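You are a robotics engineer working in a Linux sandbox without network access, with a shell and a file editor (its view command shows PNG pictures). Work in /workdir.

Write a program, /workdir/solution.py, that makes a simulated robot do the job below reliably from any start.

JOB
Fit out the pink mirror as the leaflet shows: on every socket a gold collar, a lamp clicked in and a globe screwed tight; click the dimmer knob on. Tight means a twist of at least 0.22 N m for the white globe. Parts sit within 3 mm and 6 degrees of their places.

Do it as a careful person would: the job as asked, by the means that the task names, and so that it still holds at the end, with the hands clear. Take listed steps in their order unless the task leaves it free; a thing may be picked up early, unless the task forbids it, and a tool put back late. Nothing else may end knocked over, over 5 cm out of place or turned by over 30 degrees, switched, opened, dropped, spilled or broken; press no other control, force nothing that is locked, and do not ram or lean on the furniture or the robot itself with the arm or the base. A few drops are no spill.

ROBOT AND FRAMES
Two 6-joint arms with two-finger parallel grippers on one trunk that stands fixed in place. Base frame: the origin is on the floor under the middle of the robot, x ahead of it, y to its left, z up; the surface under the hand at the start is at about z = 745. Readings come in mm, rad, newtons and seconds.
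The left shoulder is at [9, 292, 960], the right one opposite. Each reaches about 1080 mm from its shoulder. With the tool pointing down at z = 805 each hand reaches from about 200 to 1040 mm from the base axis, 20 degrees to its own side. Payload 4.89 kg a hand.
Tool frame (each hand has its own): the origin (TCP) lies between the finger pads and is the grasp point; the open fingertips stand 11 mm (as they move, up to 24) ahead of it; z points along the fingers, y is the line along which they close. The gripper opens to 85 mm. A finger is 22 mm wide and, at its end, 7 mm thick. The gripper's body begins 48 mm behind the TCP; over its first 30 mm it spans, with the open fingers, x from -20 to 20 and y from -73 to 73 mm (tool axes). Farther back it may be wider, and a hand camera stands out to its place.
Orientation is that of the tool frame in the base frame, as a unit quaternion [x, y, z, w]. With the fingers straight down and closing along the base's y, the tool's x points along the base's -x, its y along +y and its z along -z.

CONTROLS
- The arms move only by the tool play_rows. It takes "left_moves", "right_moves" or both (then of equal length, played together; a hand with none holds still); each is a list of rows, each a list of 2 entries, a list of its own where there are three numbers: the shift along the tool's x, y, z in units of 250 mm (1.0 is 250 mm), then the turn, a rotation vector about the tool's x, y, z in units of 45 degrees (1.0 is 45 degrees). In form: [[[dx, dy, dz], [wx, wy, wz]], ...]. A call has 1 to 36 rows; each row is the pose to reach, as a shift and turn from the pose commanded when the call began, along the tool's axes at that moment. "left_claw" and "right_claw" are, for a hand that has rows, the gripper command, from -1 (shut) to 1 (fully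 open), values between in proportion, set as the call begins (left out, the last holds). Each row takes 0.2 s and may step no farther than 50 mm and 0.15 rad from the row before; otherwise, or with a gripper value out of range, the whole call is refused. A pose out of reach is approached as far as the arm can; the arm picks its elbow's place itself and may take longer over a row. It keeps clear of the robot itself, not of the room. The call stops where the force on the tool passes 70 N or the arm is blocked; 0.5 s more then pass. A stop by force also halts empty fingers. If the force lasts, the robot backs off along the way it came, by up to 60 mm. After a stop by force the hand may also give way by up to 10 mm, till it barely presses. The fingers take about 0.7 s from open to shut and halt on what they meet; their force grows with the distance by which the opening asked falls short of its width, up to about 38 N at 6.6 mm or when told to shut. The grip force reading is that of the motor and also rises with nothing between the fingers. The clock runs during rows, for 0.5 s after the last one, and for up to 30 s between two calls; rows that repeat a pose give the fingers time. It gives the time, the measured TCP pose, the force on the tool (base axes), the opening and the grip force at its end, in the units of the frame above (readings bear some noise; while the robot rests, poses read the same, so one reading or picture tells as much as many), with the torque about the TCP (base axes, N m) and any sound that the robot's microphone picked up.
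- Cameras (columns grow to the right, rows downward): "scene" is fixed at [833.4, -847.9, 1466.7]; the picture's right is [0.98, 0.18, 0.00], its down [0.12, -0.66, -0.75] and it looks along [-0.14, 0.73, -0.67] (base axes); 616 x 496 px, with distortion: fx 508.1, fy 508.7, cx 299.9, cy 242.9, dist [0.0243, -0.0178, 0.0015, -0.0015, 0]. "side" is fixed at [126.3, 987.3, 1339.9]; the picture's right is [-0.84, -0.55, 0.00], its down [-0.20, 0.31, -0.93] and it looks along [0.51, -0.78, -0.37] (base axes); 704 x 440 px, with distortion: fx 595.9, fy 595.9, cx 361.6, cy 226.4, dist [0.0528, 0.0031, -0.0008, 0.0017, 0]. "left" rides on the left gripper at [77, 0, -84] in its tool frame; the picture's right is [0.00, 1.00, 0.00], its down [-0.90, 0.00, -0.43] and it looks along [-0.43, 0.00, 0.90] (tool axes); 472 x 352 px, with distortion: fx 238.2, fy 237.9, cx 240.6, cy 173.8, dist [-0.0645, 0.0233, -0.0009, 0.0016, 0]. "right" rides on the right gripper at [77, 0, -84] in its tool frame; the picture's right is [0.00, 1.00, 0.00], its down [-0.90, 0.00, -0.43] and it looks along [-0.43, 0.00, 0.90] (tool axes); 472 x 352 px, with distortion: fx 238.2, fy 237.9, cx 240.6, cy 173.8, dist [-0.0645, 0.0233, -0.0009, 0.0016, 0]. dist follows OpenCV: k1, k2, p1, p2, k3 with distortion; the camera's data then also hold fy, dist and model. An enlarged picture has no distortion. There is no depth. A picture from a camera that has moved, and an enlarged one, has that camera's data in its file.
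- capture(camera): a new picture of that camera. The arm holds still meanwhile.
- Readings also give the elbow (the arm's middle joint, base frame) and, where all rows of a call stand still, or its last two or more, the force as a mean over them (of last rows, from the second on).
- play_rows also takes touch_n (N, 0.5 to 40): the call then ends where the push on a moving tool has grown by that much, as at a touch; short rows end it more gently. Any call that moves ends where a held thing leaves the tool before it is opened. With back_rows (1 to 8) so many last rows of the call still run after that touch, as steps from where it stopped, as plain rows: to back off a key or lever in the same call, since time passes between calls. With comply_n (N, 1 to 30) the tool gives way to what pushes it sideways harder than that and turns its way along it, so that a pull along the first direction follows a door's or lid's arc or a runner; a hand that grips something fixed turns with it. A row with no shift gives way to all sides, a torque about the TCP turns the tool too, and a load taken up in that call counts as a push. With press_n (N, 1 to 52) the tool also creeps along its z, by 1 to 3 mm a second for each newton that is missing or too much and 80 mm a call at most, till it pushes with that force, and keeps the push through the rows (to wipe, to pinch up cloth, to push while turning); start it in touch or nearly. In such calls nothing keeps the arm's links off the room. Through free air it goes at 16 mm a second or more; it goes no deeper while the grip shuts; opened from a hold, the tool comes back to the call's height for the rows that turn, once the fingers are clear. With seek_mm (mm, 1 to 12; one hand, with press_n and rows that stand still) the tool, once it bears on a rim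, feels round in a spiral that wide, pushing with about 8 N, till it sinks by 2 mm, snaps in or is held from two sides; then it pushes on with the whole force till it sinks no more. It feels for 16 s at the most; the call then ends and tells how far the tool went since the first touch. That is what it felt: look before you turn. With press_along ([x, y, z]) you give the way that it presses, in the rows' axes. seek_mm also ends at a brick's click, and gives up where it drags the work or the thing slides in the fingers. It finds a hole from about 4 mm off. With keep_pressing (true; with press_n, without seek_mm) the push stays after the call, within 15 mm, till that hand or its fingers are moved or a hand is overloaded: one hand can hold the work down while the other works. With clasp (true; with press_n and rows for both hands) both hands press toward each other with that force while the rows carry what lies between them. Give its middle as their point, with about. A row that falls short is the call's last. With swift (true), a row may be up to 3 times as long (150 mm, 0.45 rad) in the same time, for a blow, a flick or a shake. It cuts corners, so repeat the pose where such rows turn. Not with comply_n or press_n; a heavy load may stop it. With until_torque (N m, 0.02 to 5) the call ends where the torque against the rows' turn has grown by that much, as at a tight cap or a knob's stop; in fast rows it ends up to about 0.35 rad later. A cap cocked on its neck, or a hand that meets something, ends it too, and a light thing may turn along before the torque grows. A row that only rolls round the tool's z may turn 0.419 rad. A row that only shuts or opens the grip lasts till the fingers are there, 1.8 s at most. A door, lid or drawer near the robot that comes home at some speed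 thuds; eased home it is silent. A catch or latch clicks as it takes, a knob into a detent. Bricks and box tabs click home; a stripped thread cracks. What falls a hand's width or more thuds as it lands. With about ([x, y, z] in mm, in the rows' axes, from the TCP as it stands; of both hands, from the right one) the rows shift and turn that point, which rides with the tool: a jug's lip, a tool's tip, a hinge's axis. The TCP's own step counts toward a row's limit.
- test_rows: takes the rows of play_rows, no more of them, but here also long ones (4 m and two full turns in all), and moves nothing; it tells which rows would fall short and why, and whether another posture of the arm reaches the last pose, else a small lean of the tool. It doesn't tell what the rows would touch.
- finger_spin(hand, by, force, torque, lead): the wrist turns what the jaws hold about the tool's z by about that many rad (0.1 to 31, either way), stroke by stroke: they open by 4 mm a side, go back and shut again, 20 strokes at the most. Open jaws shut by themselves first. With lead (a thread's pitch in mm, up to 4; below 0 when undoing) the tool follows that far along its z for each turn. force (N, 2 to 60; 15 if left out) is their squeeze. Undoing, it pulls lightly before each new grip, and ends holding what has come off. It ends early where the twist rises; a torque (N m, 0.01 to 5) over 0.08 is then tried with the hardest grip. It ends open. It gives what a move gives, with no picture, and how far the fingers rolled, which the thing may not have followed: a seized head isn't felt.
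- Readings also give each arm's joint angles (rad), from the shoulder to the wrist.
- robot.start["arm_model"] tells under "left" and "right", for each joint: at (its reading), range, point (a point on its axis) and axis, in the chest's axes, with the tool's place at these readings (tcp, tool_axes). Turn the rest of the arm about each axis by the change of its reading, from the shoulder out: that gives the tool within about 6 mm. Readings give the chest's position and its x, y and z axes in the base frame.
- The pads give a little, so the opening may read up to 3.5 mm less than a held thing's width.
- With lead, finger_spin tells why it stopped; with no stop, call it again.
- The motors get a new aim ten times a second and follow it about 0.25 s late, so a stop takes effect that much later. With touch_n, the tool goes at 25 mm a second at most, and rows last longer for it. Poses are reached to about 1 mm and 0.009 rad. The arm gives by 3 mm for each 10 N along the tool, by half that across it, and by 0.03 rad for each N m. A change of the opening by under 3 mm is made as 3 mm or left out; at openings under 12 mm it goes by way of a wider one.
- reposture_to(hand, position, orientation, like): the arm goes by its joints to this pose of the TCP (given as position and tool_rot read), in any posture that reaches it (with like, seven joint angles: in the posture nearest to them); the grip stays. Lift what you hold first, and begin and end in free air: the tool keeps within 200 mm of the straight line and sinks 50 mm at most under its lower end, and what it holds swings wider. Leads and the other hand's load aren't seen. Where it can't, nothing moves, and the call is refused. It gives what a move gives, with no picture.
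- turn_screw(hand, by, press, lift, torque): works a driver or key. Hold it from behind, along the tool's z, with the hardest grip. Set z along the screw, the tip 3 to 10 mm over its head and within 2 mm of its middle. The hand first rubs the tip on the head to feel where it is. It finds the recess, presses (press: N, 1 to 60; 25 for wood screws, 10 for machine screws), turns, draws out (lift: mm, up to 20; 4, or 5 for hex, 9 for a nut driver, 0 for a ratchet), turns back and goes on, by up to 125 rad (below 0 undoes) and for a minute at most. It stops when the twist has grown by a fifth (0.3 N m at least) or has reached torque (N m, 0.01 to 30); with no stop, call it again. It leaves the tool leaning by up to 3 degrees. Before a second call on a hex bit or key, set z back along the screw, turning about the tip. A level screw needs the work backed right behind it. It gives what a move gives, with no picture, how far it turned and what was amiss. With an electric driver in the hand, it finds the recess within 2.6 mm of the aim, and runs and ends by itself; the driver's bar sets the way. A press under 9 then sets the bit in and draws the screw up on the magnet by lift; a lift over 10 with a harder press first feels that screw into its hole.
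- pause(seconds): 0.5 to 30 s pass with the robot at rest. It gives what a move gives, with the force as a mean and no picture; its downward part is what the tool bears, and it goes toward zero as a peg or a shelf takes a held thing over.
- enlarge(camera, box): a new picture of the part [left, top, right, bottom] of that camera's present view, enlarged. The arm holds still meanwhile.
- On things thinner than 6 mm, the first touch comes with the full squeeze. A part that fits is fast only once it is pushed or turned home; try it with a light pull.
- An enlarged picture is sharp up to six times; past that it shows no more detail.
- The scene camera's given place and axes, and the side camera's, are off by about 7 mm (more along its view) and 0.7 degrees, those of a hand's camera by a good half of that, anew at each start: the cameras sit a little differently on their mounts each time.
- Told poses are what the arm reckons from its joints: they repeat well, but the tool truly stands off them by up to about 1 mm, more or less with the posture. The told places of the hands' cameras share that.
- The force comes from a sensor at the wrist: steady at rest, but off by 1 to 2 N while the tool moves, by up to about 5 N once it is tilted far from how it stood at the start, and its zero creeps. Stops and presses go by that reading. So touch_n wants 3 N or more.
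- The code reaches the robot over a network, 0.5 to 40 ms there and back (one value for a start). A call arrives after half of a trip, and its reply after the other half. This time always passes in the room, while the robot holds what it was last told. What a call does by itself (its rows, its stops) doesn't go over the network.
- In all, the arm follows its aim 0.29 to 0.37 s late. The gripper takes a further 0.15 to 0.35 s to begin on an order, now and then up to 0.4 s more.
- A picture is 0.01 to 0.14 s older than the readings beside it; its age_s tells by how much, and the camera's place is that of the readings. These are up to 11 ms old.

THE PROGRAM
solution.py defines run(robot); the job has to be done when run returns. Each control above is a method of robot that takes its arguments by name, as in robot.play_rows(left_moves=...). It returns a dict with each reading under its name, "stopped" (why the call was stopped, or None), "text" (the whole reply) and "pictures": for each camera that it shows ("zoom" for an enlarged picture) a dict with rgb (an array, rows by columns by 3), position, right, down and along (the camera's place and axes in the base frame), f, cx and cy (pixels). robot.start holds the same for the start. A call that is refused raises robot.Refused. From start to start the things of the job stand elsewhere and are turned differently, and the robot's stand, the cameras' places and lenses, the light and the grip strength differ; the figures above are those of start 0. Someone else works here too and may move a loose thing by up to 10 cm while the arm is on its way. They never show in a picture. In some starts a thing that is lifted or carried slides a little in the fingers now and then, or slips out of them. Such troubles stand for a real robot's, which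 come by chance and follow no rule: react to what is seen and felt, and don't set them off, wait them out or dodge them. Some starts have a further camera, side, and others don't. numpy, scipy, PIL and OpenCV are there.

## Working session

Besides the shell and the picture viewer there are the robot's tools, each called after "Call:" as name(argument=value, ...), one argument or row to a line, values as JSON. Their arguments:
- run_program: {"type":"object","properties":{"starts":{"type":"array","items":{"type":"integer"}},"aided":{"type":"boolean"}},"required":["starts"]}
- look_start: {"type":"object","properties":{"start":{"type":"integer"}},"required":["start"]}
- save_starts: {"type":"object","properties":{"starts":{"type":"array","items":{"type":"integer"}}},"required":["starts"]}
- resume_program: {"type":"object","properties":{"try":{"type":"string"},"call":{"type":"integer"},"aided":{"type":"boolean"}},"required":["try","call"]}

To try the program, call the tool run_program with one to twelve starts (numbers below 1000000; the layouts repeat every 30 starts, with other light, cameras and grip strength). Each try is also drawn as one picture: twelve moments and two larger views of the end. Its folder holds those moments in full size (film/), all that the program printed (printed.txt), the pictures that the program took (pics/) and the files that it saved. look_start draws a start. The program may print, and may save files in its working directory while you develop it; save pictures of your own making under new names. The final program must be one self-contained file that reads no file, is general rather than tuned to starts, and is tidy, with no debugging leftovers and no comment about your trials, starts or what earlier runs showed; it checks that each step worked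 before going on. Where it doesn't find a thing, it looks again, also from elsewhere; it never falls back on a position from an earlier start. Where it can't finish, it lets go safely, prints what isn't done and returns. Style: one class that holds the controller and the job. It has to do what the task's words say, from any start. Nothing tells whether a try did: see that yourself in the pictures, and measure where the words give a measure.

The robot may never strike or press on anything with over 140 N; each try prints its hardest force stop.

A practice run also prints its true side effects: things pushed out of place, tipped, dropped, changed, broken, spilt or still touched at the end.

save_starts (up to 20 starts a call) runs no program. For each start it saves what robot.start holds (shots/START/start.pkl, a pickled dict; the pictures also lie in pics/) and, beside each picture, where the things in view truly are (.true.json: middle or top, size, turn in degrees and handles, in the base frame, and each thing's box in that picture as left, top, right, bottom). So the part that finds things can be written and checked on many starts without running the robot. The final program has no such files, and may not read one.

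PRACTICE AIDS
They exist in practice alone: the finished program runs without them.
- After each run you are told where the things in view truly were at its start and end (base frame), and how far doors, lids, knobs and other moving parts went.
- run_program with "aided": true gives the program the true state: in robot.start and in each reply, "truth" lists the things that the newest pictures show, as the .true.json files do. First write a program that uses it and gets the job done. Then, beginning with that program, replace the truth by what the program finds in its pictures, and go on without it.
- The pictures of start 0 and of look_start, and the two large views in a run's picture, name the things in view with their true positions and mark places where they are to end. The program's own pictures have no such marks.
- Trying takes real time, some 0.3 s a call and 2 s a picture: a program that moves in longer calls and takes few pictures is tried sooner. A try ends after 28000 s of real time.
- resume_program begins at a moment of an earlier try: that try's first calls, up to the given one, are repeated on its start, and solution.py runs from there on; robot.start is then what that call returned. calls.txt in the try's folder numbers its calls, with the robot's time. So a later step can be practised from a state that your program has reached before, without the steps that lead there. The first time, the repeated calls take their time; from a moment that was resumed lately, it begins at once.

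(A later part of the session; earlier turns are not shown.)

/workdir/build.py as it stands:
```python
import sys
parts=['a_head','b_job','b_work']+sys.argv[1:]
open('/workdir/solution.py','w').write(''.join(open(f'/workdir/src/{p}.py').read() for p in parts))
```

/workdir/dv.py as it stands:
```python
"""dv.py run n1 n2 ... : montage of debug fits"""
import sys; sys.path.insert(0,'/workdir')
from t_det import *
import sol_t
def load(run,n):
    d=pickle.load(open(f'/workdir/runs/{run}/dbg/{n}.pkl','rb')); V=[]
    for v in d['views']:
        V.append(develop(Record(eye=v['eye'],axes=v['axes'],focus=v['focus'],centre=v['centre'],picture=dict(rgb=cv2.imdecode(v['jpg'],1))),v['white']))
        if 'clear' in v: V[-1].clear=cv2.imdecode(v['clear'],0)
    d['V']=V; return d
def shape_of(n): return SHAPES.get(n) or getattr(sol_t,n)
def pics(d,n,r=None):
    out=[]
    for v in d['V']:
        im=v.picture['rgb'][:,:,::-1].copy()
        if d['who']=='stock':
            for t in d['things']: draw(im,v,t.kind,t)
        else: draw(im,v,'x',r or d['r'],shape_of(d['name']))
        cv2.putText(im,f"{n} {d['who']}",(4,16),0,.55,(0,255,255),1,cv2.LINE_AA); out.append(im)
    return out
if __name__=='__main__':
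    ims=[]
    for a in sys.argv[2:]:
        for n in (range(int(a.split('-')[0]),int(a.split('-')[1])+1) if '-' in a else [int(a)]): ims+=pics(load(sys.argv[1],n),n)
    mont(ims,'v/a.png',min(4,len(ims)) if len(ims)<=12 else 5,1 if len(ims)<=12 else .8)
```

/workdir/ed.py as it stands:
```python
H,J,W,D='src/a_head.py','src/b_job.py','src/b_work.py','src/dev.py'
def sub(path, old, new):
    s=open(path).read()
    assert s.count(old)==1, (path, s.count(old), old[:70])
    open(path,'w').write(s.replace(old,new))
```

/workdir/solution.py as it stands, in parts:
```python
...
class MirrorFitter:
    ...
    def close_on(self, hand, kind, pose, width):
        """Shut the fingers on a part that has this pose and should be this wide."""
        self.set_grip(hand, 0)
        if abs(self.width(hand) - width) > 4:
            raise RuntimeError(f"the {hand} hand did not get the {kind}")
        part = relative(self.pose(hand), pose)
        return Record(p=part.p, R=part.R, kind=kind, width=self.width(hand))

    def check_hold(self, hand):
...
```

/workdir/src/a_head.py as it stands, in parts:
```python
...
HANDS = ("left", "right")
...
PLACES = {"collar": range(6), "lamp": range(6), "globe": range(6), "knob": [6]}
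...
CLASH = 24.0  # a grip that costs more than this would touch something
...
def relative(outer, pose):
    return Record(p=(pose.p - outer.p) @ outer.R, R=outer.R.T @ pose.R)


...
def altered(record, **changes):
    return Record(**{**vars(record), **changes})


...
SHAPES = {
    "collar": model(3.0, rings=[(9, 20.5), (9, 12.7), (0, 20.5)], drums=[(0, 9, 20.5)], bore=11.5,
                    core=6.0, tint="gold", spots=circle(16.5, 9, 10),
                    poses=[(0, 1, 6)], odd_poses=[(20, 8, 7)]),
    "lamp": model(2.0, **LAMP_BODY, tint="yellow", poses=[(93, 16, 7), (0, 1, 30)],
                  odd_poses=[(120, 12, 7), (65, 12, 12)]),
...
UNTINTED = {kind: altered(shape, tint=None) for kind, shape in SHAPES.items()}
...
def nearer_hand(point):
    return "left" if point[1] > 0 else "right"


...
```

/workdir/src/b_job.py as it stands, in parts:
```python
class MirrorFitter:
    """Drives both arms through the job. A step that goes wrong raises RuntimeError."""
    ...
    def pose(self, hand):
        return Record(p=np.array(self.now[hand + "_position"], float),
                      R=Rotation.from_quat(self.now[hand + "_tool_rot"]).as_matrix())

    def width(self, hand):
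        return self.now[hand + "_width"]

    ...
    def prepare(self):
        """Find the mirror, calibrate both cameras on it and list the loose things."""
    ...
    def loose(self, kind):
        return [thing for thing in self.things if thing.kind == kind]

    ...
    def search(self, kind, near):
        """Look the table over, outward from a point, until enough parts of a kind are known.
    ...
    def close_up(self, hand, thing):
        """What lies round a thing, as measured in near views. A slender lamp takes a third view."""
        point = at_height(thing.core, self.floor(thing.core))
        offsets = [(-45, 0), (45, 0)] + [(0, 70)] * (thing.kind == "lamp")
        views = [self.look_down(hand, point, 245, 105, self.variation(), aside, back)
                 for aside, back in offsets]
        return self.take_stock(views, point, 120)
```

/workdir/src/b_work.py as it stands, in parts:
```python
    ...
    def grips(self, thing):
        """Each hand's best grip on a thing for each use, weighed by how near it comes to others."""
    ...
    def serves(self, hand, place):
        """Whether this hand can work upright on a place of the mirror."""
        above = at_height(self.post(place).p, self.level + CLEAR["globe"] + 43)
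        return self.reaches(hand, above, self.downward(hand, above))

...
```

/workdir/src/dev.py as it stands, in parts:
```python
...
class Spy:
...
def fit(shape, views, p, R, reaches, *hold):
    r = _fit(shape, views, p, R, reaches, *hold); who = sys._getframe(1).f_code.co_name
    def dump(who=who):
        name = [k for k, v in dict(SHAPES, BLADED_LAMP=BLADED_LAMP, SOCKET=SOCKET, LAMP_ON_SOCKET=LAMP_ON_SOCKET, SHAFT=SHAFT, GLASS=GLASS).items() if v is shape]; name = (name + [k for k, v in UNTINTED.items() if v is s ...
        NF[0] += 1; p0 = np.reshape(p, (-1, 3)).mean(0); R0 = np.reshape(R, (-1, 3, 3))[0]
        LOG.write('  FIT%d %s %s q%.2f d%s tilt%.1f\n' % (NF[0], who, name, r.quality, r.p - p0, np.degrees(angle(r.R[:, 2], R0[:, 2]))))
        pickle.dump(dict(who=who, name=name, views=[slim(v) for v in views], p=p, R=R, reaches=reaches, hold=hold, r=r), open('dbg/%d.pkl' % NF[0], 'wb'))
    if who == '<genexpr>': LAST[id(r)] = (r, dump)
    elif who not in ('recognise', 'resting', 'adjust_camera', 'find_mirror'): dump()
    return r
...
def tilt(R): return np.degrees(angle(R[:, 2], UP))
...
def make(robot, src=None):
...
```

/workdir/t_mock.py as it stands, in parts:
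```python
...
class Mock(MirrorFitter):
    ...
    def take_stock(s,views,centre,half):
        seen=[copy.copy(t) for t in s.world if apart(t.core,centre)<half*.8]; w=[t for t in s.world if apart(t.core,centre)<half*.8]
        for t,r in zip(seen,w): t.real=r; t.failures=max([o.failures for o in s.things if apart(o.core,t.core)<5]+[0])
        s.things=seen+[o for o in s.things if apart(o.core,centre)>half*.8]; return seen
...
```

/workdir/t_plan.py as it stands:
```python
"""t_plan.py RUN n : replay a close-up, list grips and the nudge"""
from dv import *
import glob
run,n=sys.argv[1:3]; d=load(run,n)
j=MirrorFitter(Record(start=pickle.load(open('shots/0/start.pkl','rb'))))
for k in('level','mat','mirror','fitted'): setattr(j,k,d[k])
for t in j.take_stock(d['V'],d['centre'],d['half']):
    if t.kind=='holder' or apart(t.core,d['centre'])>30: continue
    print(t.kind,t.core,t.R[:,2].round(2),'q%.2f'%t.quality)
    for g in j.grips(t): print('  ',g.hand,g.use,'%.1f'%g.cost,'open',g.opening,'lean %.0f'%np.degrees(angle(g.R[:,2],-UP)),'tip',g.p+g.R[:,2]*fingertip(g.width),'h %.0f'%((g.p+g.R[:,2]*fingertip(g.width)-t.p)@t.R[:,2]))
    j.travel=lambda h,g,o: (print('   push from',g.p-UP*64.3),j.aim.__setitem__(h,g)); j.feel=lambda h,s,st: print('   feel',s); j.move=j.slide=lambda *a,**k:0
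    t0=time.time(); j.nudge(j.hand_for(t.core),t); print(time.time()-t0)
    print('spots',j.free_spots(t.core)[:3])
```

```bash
        if abs(self.width(hand) - self.held[hand].width) > 4.5:
            raise RuntimeError(f"the {self.held[hand].kind} is no longer properly held")

    def let_go(self, hand, back=45.0):
        """Open a little and back off along the fingers."""
        self.held[hand] = None
        self.set_grip(hand, max(self.width(hand) + 13, 32))
        tool = self.aim[hand] = self.pose(hand)
        self.move(hand, self.nearest(hand, tool.p - tool.R[:, 2] * back, tool.R), rest=1)

    def pick(self, grip):
        """Look once more from just over a part, feel down to it, grip it and lift it."""
        hand, thing, shape = grip.hand, grip.thing, UNTINTED[grip.thing.kind]
        self.travel(hand, shifted(grip, -grip.way * 48), grip.opening, rest=2)
        views = [self.look(hand, thing.core, 50)]
        seen = fit(shape, views, *scatter(thing, square(2, 3)), (2, 1, 0.6),
                   (0.02, 0.02, 30, 3000, 3000, 300))
        shift = (core_of(seen, shape) - thing.core) * [1, 1, 0]
        if seen.quality < 0.25 or closure(shape, views, seen) < 0.3 or np.linalg.norm(shift) > 4:
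            raise RuntimeError(f"the {thing.kind} is not where it was")
        if self.feel(hand, grip.p + shift):
            if np.linalg.norm(self.pose(hand).p - grip.p - shift) > 2.5:
                raise RuntimeError(f"the fingers met something beside the {thing.kind}")
            self.slide(hand, -grip.way * 0.6)
        self.close_on(hand, thing.kind, shifted(thing, shift), grip.width)
        part = self.held[hand]
        middle = np.clip((relative(self.pose(hand), grip).p - part.p) @ part.R[:, 2], 0, shape.core)
        part.p[1] = -part.R[1, 2] * (shape.core if shape.ball else middle)  # the pads centre it
        self.things = [other for other in self.things if other is not thing]
        self.move(hand, shifted(self.aim[hand], UP * 45))
        self.check_hold(hand)

    def pushes(self, hand, thing, by):
        """The ways in which shut fingers can push a thing this far, with what each costs."""
        height, body = self.relief(thing), placed(thing, SKINS[thing.kind][::5])
        for way in heading(turns(24)):
            side = np.cross(UP, way)
            R = frame(-UP, side if side @ self.outward(hand, thing.core) < 0 else -side)
            path = np.outer(np.linspace(0, by + 4, 8), way)[:, None]
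            ahead = (body - thing.core)[np.abs((body - thing.core) @ side) < 12] @ way
            start = thing.core + way * (ahead.min() - 11.5)
            fingers = start + path + hand_outline(0, 0) @ R.T
            start[2] += (height(fingers, 2) + 0.8 - fingers[..., 2]).max()
            bite = body[:, 2].max() - start[2] + fingertip(0)
            if (bite > 3 and (height(body + path[2:], 1) < body[:, 2] + 3).all()
                    and not self.in_leaflet(fingers, 1).any()
                    and self.reaches(hand, start + UP * 40, R)):
                around = thing.core + way * by + circle(RADIUS[thing.kind] + 20, 0, 24)
                crowding = np.mean(height(around, 4) > body[:, 2].min() + 4)
                yield Record(p=start, R=R, way=way,
                             cost=20 * crowding - min(bite, 8) + 0.5 * abs(way @ thing.R[:, 2]))

    def nudge(self, hand, thing, by=25.0):
        """Push a hemmed-in part toward open ground, and tell whether there was a way to."""
        push = min(self.pushes(hand, thing, by), key=lambda push: push.cost, default=None)
        if push is None:
            return False
        self.travel(hand, shifted(push, UP * 40), 0)
        if self.feel(hand, push.p):
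            self.slide(hand, UP)
        self.slide(hand, push.way * (by + 4), 4, touch_n=15)
        self.move(hand, shifted(self.aim[hand], UP * 45 - push.way * 2))
        thing.p, thing.core, thing.failures = thing.p + push.way * by, thing.core + push.way * by, 0
        return True

    def set_down(self, hand):
        """Lay the held part on a free spot, the way that it would rest."""
        part, spots = self.held[hand], self.free_spots(self.pose(hand).p)
        shape, width = SHAPES[part.kind], round(part.width)
        body = np.vstack([placed(part, SKINS[part.kind]), hand_outline(width, width)])
        for _ in range(3):
            if not len(spots):
                break
            place, R = spots[0], self.downward(hand, spots[0])
            axis = R @ part.R[:, 2]
            lying = unit(axis * [1, 1, 0]) + UP * (0.14 if shape.ball else 0)
            turn = swing(axis, UP if axis[2] > 0.7 else lying)
            R = rot(turn / max(1, np.linalg.norm(turn) / 0.65)) @ R
            goal = at_height(place - R @ core_of(part, shape), place[2] - (body @ R[2]).min())
            self.travel(hand, Record(p=goal + UP * 45, R=R))
            if self.feel(hand, goal - UP * 7) and self.pose(hand).p[2] < goal[2] + 7:
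                laid = self.part(hand)
                self.things.append(altered(laid, kind=part.kind, core=core_of(laid, shape),
                                           quality=0.6, failures=0))
                self.slide(hand, UP * 0.5)
                self.let_go(hand)
                return
            spots = spots[apart(spots, place) > 70]
        raise RuntimeError(f"there is no free spot for the {part.kind}")

    # ------------------------------------------------------------ parts in the hand

    def look_at_held(self, camera, hand):
        kind = self.held[hand].kind
        middle = placed(self.part(hand), UP * (SHAPES[kind].core - 5))
        return self.look(camera, middle, 1.2 * RADIUS[kind] + 24)

    def update_held(self, hand, seen):
        if seen.quality < 0.25:
            raise RuntimeError(f"the {self.held[hand].kind} is not seen in the {hand} hand")
        vars(self.held[hand]).update(vars(relative(self.pose(hand), seen)))

    def gauge(self, hand):
        """Measure the part in a hand with both cameras, and return the other camera's view.

        The two arms reckon a little differently, so that view is shifted until both agree. Of a
        globe, the ball is found first and then its neck, which may point anywhere.
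        """
        kind, part, axes = self.held[hand].kind, self.part(hand), self.pose(hand).R.T
        shape = BALL if kind == "globe" else UNTINTED[kind]
        own, other = (self.look_at_held(camera, hand) for camera in (hand, OTHER[hand]))
        across = unit(np.cross(own.eye - part.p, other.eye - part.p))
        others = [altered(other, eye=other.eye + across * slip) for slip in range(-3, 4)]
        tried = scatter(part, square(4, 3)[..., :2] @ axes[::2],
                        np.outer([0, 0.25, -0.25], axes[1]), shape.core)
        seen, other = max(((fit(shape, [own, view], *tried, (3.5, 2, 1, 0.5)), view)
                           for view in others), key=lambda each: each[0].quality)
        if kind == "globe":
            tried = scatter(part, core_of(seen, shape) - core_of(part, shape),
                            square(1.1, 17).reshape(-1, 3) @ part.R.T, shape.core)
            seen = fit(UNTINTED[kind], [own, other], *tried, (3, 2, 2, 2))
        self.update_held(hand, seen)
        return other

    def find_blade(self, hand, view):
        """Measure which way a held lamp's blade faces, and tell whether the view shows its end."""
        lamp = self.part(hand)
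        tried = scatter(lamp, np.zeros(3), np.outer(turns(18) / 2, lamp.R[:, 2]))
        blade = fit(BLADED_LAMP, [view], *tried, (1.2, 0.7, 0.4, 0.4), (0.3, 0.3, 0.3, 30, 30, 30))
        self.held[hand].R = self.pose(hand).R.T @ frame(lamp.R[:, 2], blade.R[:, 0])
        along, across, _ = np.abs((view.eye - blade.p) @ blade.R)
        return across < 1.2 * along

    def gauge_for_fitting(self, hand):
        """Measure a part that is held along its axis. A lamp is rolled to show its blade end on."""
        view, tool = self.gauge(hand), self.aim[hand]
        if self.held[hand].kind == "lamp" and not self.find_blade(hand, view):
            roll = spin(-np.copysign(1.4, tool.R[2, 1]))
            self.move(hand, Record(p=tool.p, R=tool.R @ roll), rest=2)
            self.find_blade(hand, self.gauge(hand))

    def has_slid(self, hand):
        """Measure the part with the hand's own camera, and tell whether it moved in the fingers."""
        kind, part, axes = self.held[hand].kind, self.part(hand), self.pose(hand).R.T
        shape = UNTINTED[kind]
        tilts = [0] if kind in ("lamp", "globe") else [0, 0.15, -0.15, 0.35, -0.35]
        tried = scatter(part, np.outer([0, 3, -3], axes[0]), np.outer(tilts, axes[1]), shape.core)
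        seen = fit(shape, [self.look_at_held(hand, hand)], *tried, (3.5, 2, 1, 0.5),
                   (0.02, 0.02, 10 if kind == "lamp" else 0.02, 200, 200, 1e6))
        self.update_held(hand, seen)
        return (np.linalg.norm(axes[::2] @ (seen.p - part.p)) > (5 if kind == "globe" else 2.6)
                or angle(seen.R[:, 2], part.R[:, 2]) > 0.07)

    def meeting(self, side_hand, spread):
        """Where the hands meet, and the two directions, this far apart, in which they point."""
        point = np.array([max(420, self.mirror.p[0] - 175), 0, self.level + 135])
        lean = SIDE[side_hand] * spread / 2
        return point, *(np.array([0, way * np.sin(lean), -np.cos(lean)]) for way in (-1, 1))

    def show(self, hand):
        """Hold a part that is gripped along its axis up to the other hand's camera."""
        viewer = OTHER[hand]
        point, toward, across = self.meeting(viewer, np.pi / 2)
        self.travel(hand, self.tool_for(hand, point, frame(across, BACK) @ spin(self.variation())))
        viewpoint = Record(p=point - toward * 55, R=frame(toward, across))
        self.move(viewer, *self.route(viewer, viewpoint), opening=85, rest=3)
        self.check_hold(hand)
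        self.gauge_for_fitting(hand)

    def hand_over(self, giver):
        """Let the other hand take the part from its top, along its axis."""
        taker, part = OTHER[giver], self.held[giver]
        width, depth, opening = {"lamp": (13.5, 37.3, 30), "globe": (44, 40, 62),
                                 "knob": (25, 33, 40)}[part.kind]
        point, toward, across = self.meeting(giver, angle(UP, -part.R[:, 2]))
        offered = frame(toward, across) @ frame(UP, -part.R[:, 2]).T
        self.travel(giver, self.tool_for(giver, point, offered))
        self.check_hold(giver)
        standby = Record(p=point - across * (depth + 55), R=frame(across, BACK))
        self.move(taker, *self.route(taker, standby), opening=opening, rest=3)
        self.check_hold(giver)
        self.gauge(giver)
        if part.kind != "globe":  # the taker's fingertips must stop short of the giver's
            corners = np.array([(x, 0, z) for x in (-11, 11)
                                for z in (fingertip(part.width), part.p[2] - 22)])
            depth = max(depth, ((corners - part.p) @ part.R[:, 2]).max() + 1.5 + fingertip(width))
        seen = self.part(giver)
        if (not 1.3 < angle(UP, -part.R[:, 2]) < 2.3 or depth > 44
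                or angle(-seen.R[:, 2], across) > 0.45):
            raise RuntimeError(f"the {part.kind} lies badly in the {giver} hand")
        grasp = Record(p=placed(seen, UP * depth), R=frame(-seen.R[:, 2], BACK))
        self.settle(taker, grasp, touch_n=8)
        self.close_on(taker, part.kind, seen, width)
        self.held[giver] = None
        self.set_grip(giver, part.width + 20)
        self.move(giver, shifted(self.aim[giver], -toward * (45 if part.kind == "globe" else 30)),
                  opening=85, rest=2)
        self.check_hold(taker)
        self.gauge_for_fitting(taker)

    # ------------------------------------------------------------ fitting

    def upright(self, hand, R):
        """The turn of the tool next to R with the held part upright and a blade along its slot."""
        part = self.held[hand]
        R = rot(swing(R @ part.R[:, 2], UP)) @ R
        if part.kind == "lamp":
            R = spin(wrapped(bearing(self.mirror.R[:, 1]) - bearing(R @ part.R[:, 0]), np.pi)) @ R
        return R

    def hover(self, hand, place, shape, rise=0.0):
        """Go over a place and return the middle of the shape that stands this high over its top."""
        for _ in range(2):
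            post = shifted(self.post(place), UP * rise)
            R = self.downward(hand, post.p, 1.3 * (shape is LAMP_ON_SOCKET) + self.variation())
            if self.held[hand]:
                R = frame(-UP, self.upright(hand, R)[:, 0])
            above = at_height(post.p, self.level + TRAVEL) - R[:, 0] * 20
            self.travel(hand, self.nearest(hand, above, R), rest=2)
            view = self.look(hand, core_of(post, shape), 36)
            seen = fit(shape, [view], *scatter(post, square(4, 5)), (1.5, 0.8, 0.4), FLAT)
            if seen.quality > 0.3 and apart(seen.p, post.p) < 7:
                self.mirror.p = self.mirror.p + (seen.p - post.p) * [0.5, 0.5, 0]
                return seen.p
            self.relocate_mirror(hand)
            if not self.serves(hand, place):
                break
        raise RuntimeError("the place on the mirror was not found")

    def line_up(self, hand, place):
        """Bring the held part upright to just over its place, and return the middle of that."""
        part = self.held[hand]
        target = {"globe": LAMP_ON_SOCKET, "knob": SHAFT}.get(part.kind, SOCKET)
        for last in (False, False, True):
            middle = self.hover(hand, place, target)
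            self.check_hold(hand)
            if not self.has_slid(hand) or part.kind in ("collar", "knob") or last:
                break
            self.show(hand)
        if angle(part.R[:, 2], -UP) > 0.45:
            raise RuntimeError(f"the {part.kind} has tipped in the fingers")
        R = self.upright(hand, self.aim[hand].R)
        goal = self.tool_for(hand, at_height(middle, self.level + CLEAR[part.kind]), R)
        self.settle(hand, self.nearest(hand, goal.p + UP * 8, R), goal)
        return middle

    def short_of_home(self, hand):
        return self.part(hand).p[2] - self.level - HOME[self.held[hand].kind]

    def lower(self, hand, step):
        """Let the held part down until it touches, and return how far it is then from home."""
        self.feel(hand, self.pose(hand).p - UP * (self.short_of_home(hand) + 3), step)
        return self.short_of_home(hand)

    def press(self, hand, force, **options):
        """Push the held part straight down, ease off again, and tell whether it clicked."""
        R = self.aim[hand].R
        reply = self.play(hand, [self.aim[hand]] * 12, press_n=force,
                          press_along=(-UP @ R).tolist(), **options)
        give = max(0, reply[hand + "_wrist_force"][2]) / 4.0
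        self.aim[hand] = Record(p=self.pose(hand).p - UP * give, R=R)
        self.slide(hand, UP * give)
        return any(sound in reply["text"].partition("heard")[2] for sound in ("snap", "click"))

    def is_on(self, hand, kind, middle):
        """Whether the camera sees a part at home on the place with this middle."""
        shape, home = SHAPES[kind], self.seat(kind, middle)
        view = self.look(hand, core_of(home, shape), RADIUS[kind] + 25)
        seen = fit(shape, [view], *scatter(home, square(2, 3)), (2, 1, 0.6), FLAT)
        return seen.quality > 0.28 and apart(seen.p, middle) < 2.5

    def seat_collar(self, hand, place):
        """Lower a collar round a socket, and tell whether it went down."""
        middle = self.line_up(hand, place)
        if self.lower(hand, 5) > 4:
            self.press(hand, 8, seek_mm=4)
            if self.lower(hand, 5) > 4:
                return False
        self.let_go(hand)
        if not self.is_on(hand, "collar", middle):
            raise RuntimeError("the collar does not sit on its socket")
        self.fitted["collar"].add(place)
        return True

    def click_in(self, hand, place):
        """Press a lamp or the knob home. If no click is heard, try it with a light pull."""
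        self.line_up(hand, place)
        self.lower(hand, 2)
        clicked = self.press(hand, 25) or self.press(hand, 32, seek_mm=3)
        if not clicked:
            start = self.pose(hand).p
            clicked = (self.short_of_home(hand) < 2.5 and self.feel(hand, start + UP * 7, 1)
                       and self.pose(hand).p[2] < start[2] + 2)
        if clicked:
            self.fitted[self.held[hand].kind].add(place)
            self.let_go(hand)
        return clicked

    def set_globe_on(self, hand, place):
        """Lower a globe onto its thread and screw it down; tell whether it found the thread."""
        middle = self.line_up(hand, place)
        if self.lower(hand, 5) > 9:
            self.press(hand, 8, seek_mm=4)
            if self.lower(hand, 2) > 9:
                return False
        self.held[hand] = None
        self.fitted["globe"].add(place)
        self.slack_globes.add(place)
        self.screw_tight(hand, place, middle)
        return True

    def wrist_room(self, hand):
        """How far the wrist can still roll clockwise, as seen from above."""
        return WRIST - self.arms[hand].sense * self.now[hand + "_joint angles"][6]

    def roll(self, hand, by, step, rest=0, **options):
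        """Roll the tool clockwise about its own axis, following the thread."""
        count = int(abs(by) / step) + 1
        poses = [compose(self.aim[hand], Record(p=UP * PITCH * turn / (2 * np.pi), R=spin(turn)))
                 for turn in np.arange(1, count + 1) * by / count]
        return self.play(hand, poses + poses[-1:] * rest, **options)

    def wind_back(self, hand):
        self.roll(hand, self.wrist_room(hand) - 2 * WRIST, 0.415)

    def regrip(self, hand, middle, squeeze):
        """Open, wind back and close again, upright and centred; tell whether a globe is felt."""
        self.set_grip(hand, 56)
        self.move(hand, Record(p=at_height(middle, self.level + HOME["globe"] + 42),
                               R=frame(-UP, self.aim[hand].R[:, 0])))
        self.wind_back(hand)
        self.set_grip(hand, 44 - squeeze)
        return 41 < self.width(hand) < 48

    def tighten(self, hand):
        """Turn on in small steps, and tell whether the globe withstood the twist that is wanted."""
        twist = 0.0
        for _ in range(10):
            if self.wrist_room(hand) < 0:
                break
            reply = self.roll(hand, 0.1 if 0 < twist < 0.2 else 0.05, 0.04, rest=1)
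            twist = reply[hand + "_torque"][2]
            if twist > TIGHT:
                return True
        return False

    def screw_tight(self, hand, place, middle):
        """Screw down a globe that sits on its socket. A light grip bounds the twist on it.

        A globe that binds before it can be down is eased back once.
        """
        squeeze, tight, eased = 5.5, False, False
        for stroke in range(9):
            if not self.regrip(hand, middle, squeeze):
                self.fitted["globe"].discard(place)
                self.slack_globes.discard(place)
                raise RuntimeError("the globe is not on its socket")
            step = 0.415 if stroke < 3 else 0.2
            binds = self.roll(hand, self.wrist_room(hand), step, until_torque=0.2)["stopped"]
            if binds and stroke < 2 and not eased:
                self.wind_back(hand)
                eased = True
            elif binds and self.tighten(hand):
                tight = True
                break
            squeeze += 1.5 * (stroke > 2)
        self.let_go(hand)
        if not (tight and self.is_on(hand, "globe", middle)):
            raise RuntimeError("the globe is not screwed home")
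        self.slack_globes.discard(place)

    def install(self, hand, place):
        """Put the held part on its place. If it won't go, lift it, measure it and try again."""
        kind = self.held[hand].kind
        put_on = {"collar": self.seat_collar, "globe": self.set_globe_on}.get(kind, self.click_in)
        for _ in range(3):
            if put_on(hand, place):
                return
            self.mishaps += 1
            self.move(hand, shifted(self.aim[hand], UP * 45))
            if kind in ("lamp", "globe"):
                self.show(hand)
        raise RuntimeError(f"the {kind} did not go home")

    # ------------------------------------------------------------ the job

    def pull_mirror(self, far):
        """Draw the mirror 20 mm nearer, by the socket opposite a place that is out of reach."""
        self.pulls += 1
        tops = [self.post(place).p for place in range(6)]
        away = self.outward(nearer_hand(self.post(far).p), self.post(far).p)
        top = min(tops, key=lambda top: unit(top - self.mirror.p) @ away)
        hand = nearer_hand(top)
        self.travel(hand, Record(p=top + UP * 65, R=self.downward(hand, top)), 70)
        if self.feel(hand, top + UP * 15):
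            raise RuntimeError("the fingers met something beside the socket")
        self.set_grip(hand, 0)
        self.slide(hand, unit((top - self.mirror.p) * [1, 1, 0]) * 21, 2, touch_n=35)
        self.let_go(hand, 60)
        self.relocate_mirror(hand)

    def fit_one(self, kind):
        """Fit one more part of a kind, or move one to where it can be fitted from."""
        places = self.vacant(kind)
        for place in places + list(self.slack_globes):
            hands = [hand for hand in HANDS if self.serves(hand, place)]
            if not hands and self.pulls < 2:
                self.pull_mirror(place)
                return
            if hands and place in self.slack_globes:
                rise = HOME["globe"] + 2 - SOCKET_TOP
                middle = self.hover(hands[0], place, SHAPES["globe"], rise)
                self.screw_tight(hands[0], place, middle)
                return
        if not any(thing.failures < 3 for thing in self.loose(kind)):
            self.search(kind, self.mirror.p)
        if not self.loose(kind):
            raise RuntimeError(f"no {kind} was found")
        grip = self.choose(self.loose(kind), places)
        wanted = grip.thing
        wanted.failures += 1
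        there = [thing for thing in self.close_up(grip.hand, wanted)
                 if thing.kind == kind and apart(thing.core, wanted.core) < 30]
        if not there:
            raise RuntimeError(f"the {kind} is no longer there")
        grip = self.choose(there, places)
        if (grip.cost > CLASH or wanted.failures % 3 == 0) and self.nudge(grip.hand, grip.thing):
            return
        self.pick(grip)
        if grip.place is None:
            self.set_down(grip.hand)
            return
        if grip.use == "pass":
            self.hand_over(grip.hand)
        elif kind in ("lamp", "globe"):
            self.show(grip.hand)
        self.install(grip.fitter, grip.place)

    def free_hands(self):
        """Set down what the hands still hold, open them and draw them back."""
        for hand in sorted(HANDS, key=lambda hand: self.held[hand] is not None):
            self.aim[hand] = self.pose(hand)
            if self.held[hand] and self.width(hand) > 6:
                try:
                    self.set_down(hand)
                    continue
                except RuntimeError as trouble:
                    print(f"Letting go: {trouble}")
            if self.held[hand] or self.aim[hand].p[2] < self.level + TRAVEL + 20:
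                self.let_go(hand)

    def attempt(self, step, *arguments):
        """Take a step, and tell whether it went without a mishap."""
        try:
            step(*arguments)
            return True
        except (RuntimeError, ValueError, self.robot.Refused) as trouble:
            print(f"Mishap: {trouble}")
            self.mishaps += 1
            return False

    def fit_all(self, kind):
        """Fit every part of a kind, and tell whether that succeeded."""
        for _ in range(4 * len(PLACES[kind]) + 6):
            if not self.attempt(self.fit_one, kind):
                near = min((self.pose(hand).p for hand in HANDS), key=lambda p: abs(p[1]))
                self.attempt(self.free_hands)
                if len(self.loose(kind)) < len(self.vacant(kind)):
                    self.attempt(self.search, kind, near)
            if not self.vacant(kind) and not self.slack_globes:
                return True
        return False

    def work(self):
        """Do the whole job, draw both hands clear and tell how it went."""
        done = False
        for _ in range(3):
            if self.attempt(self.prepare):
                done = all(self.fit_all(kind) for kind in PLACES)
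                break
            self.attempt(self.free_hands)
        for hand in HANDS:
            self.attempt(self.park, hand)
        if done:
            print("The mirror is fitted out.")
        else:
            missing = ", ".join(f"{len(self.vacant(kind))} {kind}(s)" for kind in PLACES)
            print(f"Not done: {missing} still to fit, {len(self.slack_globes)} globe(s) not tight.")
E
awk 'length>100 {print FILENAME":"FNR": "length": "$0}' src/a_head.py src/b_job.py src/b_work.py; grep -n "hand_for\|\.size\b\|close_on\|overlap" t_*.py dv.py src/dev.py src/d_*.py /tmp/t2.py | cut -c1-170
```

```text
src/b_work.py:34: 101:         for margin, air, penalty, rate in ((1, 0.6, CLASH + 1, 5), (2, 0.9, 4, 0), (4, 0.9, 1.5, 0)):
src/b_work.py:125: 101:         self.held[hand] = altered(relative(self.pose(hand), pose), kind=kind, width=self.width(hand))
t_det0.py:19:        d=np.r_[(v.size/2-v.centre)/v.focus,1]@v.axes.T; c=v.eye+d*(754-v.eye[2])/d[2]
t_mock.py:39:        if h+'_claw' in a: s.now[h+'_width']=max((a[h+'_claw']+1)*42.5,s.stop_at if a[h+'_claw']<0.1 and who.startswith(('set_grip<close_on','set_grip<regrip
t_mock.py:75:    def close_on(s,h,kind,pose,width): s.stop_at=width; r=super().close_on(h,kind,pose,width); s.stop_at=44; return r
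t_mock.py:95:        s.count['pull']+=1; s.pulling=-s.outward(s.hand_for(s.post(far).p),s.post(far).p)*20; super().pull_mirror(far)
t_plan.py:12:    t0=time.time(); j.nudge(j.hand_for(t.core),t); print(time.time()-t0)
```

```bash
cd /workdir && cat > e_tmp.py <<'E'
from ed import *
sub(W,'''        for margin, air, penalty, rate in ((1, 0.6, CLASH + 1, 5), (2, 0.9, 4, 0), (4, 0.9, 1.5, 0)):
''','''        for margin, air, penalty, rate in ((1, 0.6, CLASH + 1, 5), (2, 0.9, 4, 0),
                                           (4, 0.9, 1.5, 0)):
''')
sub(W,'''        self.held[hand] = altered(relative(self.pose(hand), pose), kind=kind, width=self.width(hand))
''','''        part = relative(self.pose(hand), pose)
        self.held[hand] = altered(part, kind=kind, width=self.width(hand))
''')
E
python3 e_tmp.py; rm e_tmp.py
sed -i 's/s\.hand_for(/nearer_hand(/' t_mock.py; sed -i 's/j\.hand_for(/nearer_hand(/' t_plan.py
sed -i "s/'resting', 'adjust_camera'/'resting', 'adjust_camera'/" src/dev.py
python3 t_mock.py 5 8; cat > /tmp/t9.py <<'E'
import sys; sys.path.insert(0,'/workdir')
from dv import *
import re
run='024_start75'; j=MirrorFitter(Record(start=pickle.load(open('shots/0/start.pkl','rb'))))
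txt=open(f'runs/{run}/log.txt').read()
for n in re.findall(r'STOCK(\d+)',txt)[::4]:
    d=load(run,int(n)); j.level,j.mat,j.mirror,j.fitted=d['level'],d['mat'],d['mirror'],d['fitted']; j.things=[]
    new=j.take_stock(d['V'],d['centre'],d['half'])
    print(n,len(new),len(d['things']),[round(float(min([np.linalg.norm(t.core-o.core) for o in new]+[99])),1) for t in d['things']])
for n in re.findall(r'FIT(\d+)',txt)[::6]:
    d=load(run,int(n)); sh=shape_of(d['name']) if d['who'] in('hover','is_on','find_blade') else UNTINTED[d['name']]
    r=fit(sh,d['V'],d['p'],d['R'],d['reaches'],*d['hold']); print('%s %.2f %.2f %.2f;'%(d['who'],r.quality,d['r'].quality,np.linalg.norm(r.p-d['r'].p)),end=' ')
E
python3 /tmp/t9.py
```

```text
5 t928 gap 129 {} {} {}
6 t920 gap 269 {} {} {}
7 t942 gap 290 {'l-shift': 1} {} {}
1 1 1 [0.0]
5 3 3 [0.0, 0.0, 0.1]
9 2 2 [0.0, 0.1]
13 5 5 [0.0, 0.0, 0.1, 0.1, 0.0]
33 1 1 [0.0]
58 5 5 [0.0, 0.0, 0.0, 0.0, 0.0]
76 3 3 [0.0, 0.0, 0.0]
98 1 1 [0.0]
125 1 1 [0.0]
pick 0.70 0.71 0.01; has_slid 0.68 0.69 0.02; pick 0.77 0.77 0.00; has_slid 0.77 0.78 0.20; pick 0.73 0.73 0.01; has_slid 0.49 0.48 0.02; has_slid 0.38 0.37 0.03; has_slid 0.42 0.43 0.02; hover 0.72 0.72 0.00; find_blade 0.59 0.60 0.02; gauge 0.55 0.56 0.06; hover 0.58 0.59 0.00; has_slid 0.79 0.80 0.04; has_slid 0.71 0.74 0.01; has_slid 0.59 0.62 0.03; has_slid 0.50 0.51 0.07; has_slid 0.83 0.84 0.04; 
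```

```bash
cd /workdir && cat > src/d_survey.py <<'E'
def run(robot):
    j = make(robot); j.prepare()
    first = {k: len(j.loose(k)) for k in SHAPES}
    for kind in PLACES:
        if len(j.loose(kind)) < len(PLACES[kind]): j.search(kind, j.mirror.p)
    print('scan', list(first.values()), 'after search', [len(j.loose(k)) for k in SHAPES], 'served', [''.join(h[0] for h in HANDS if j.serves(h, p)) or '-' for p in range(7)])
    def best(t): return min(j.grips(t), key=lambda g: g.cost, default=None)
    for t in list(j.things):
        if t.kind == 'holder' or not any(t is o for o in j.things): continue
        g = best(t)
        if g is None or g.cost > 6 or t.quality < 0.36: j.close_up(g.hand if g else nearer_hand(t.core), t)
    out = []
    for t in j.things:
        if t.kind == 'holder': continue
        g = best(t)
        if g is None or g.cost > 6: out.append('%s%s t%.0f q%.2f c%s' % (t.kind[0], t.core.round().astype(int), tilt(t.R), t.quality, 'NONE' if g is None else '%.0f%s' % (g.cost, g.use[0])))
    print('final', [len(j.loose(k)) for k in SHAPES], '; '.join(out))
    pickle.dump({k: v for k, v in vars(j).items() if k not in ('robot', 'T0')}, open('state.pkl', 'wb'))
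E
python3 build.py dev d_survey
```

```text
(no output)
```

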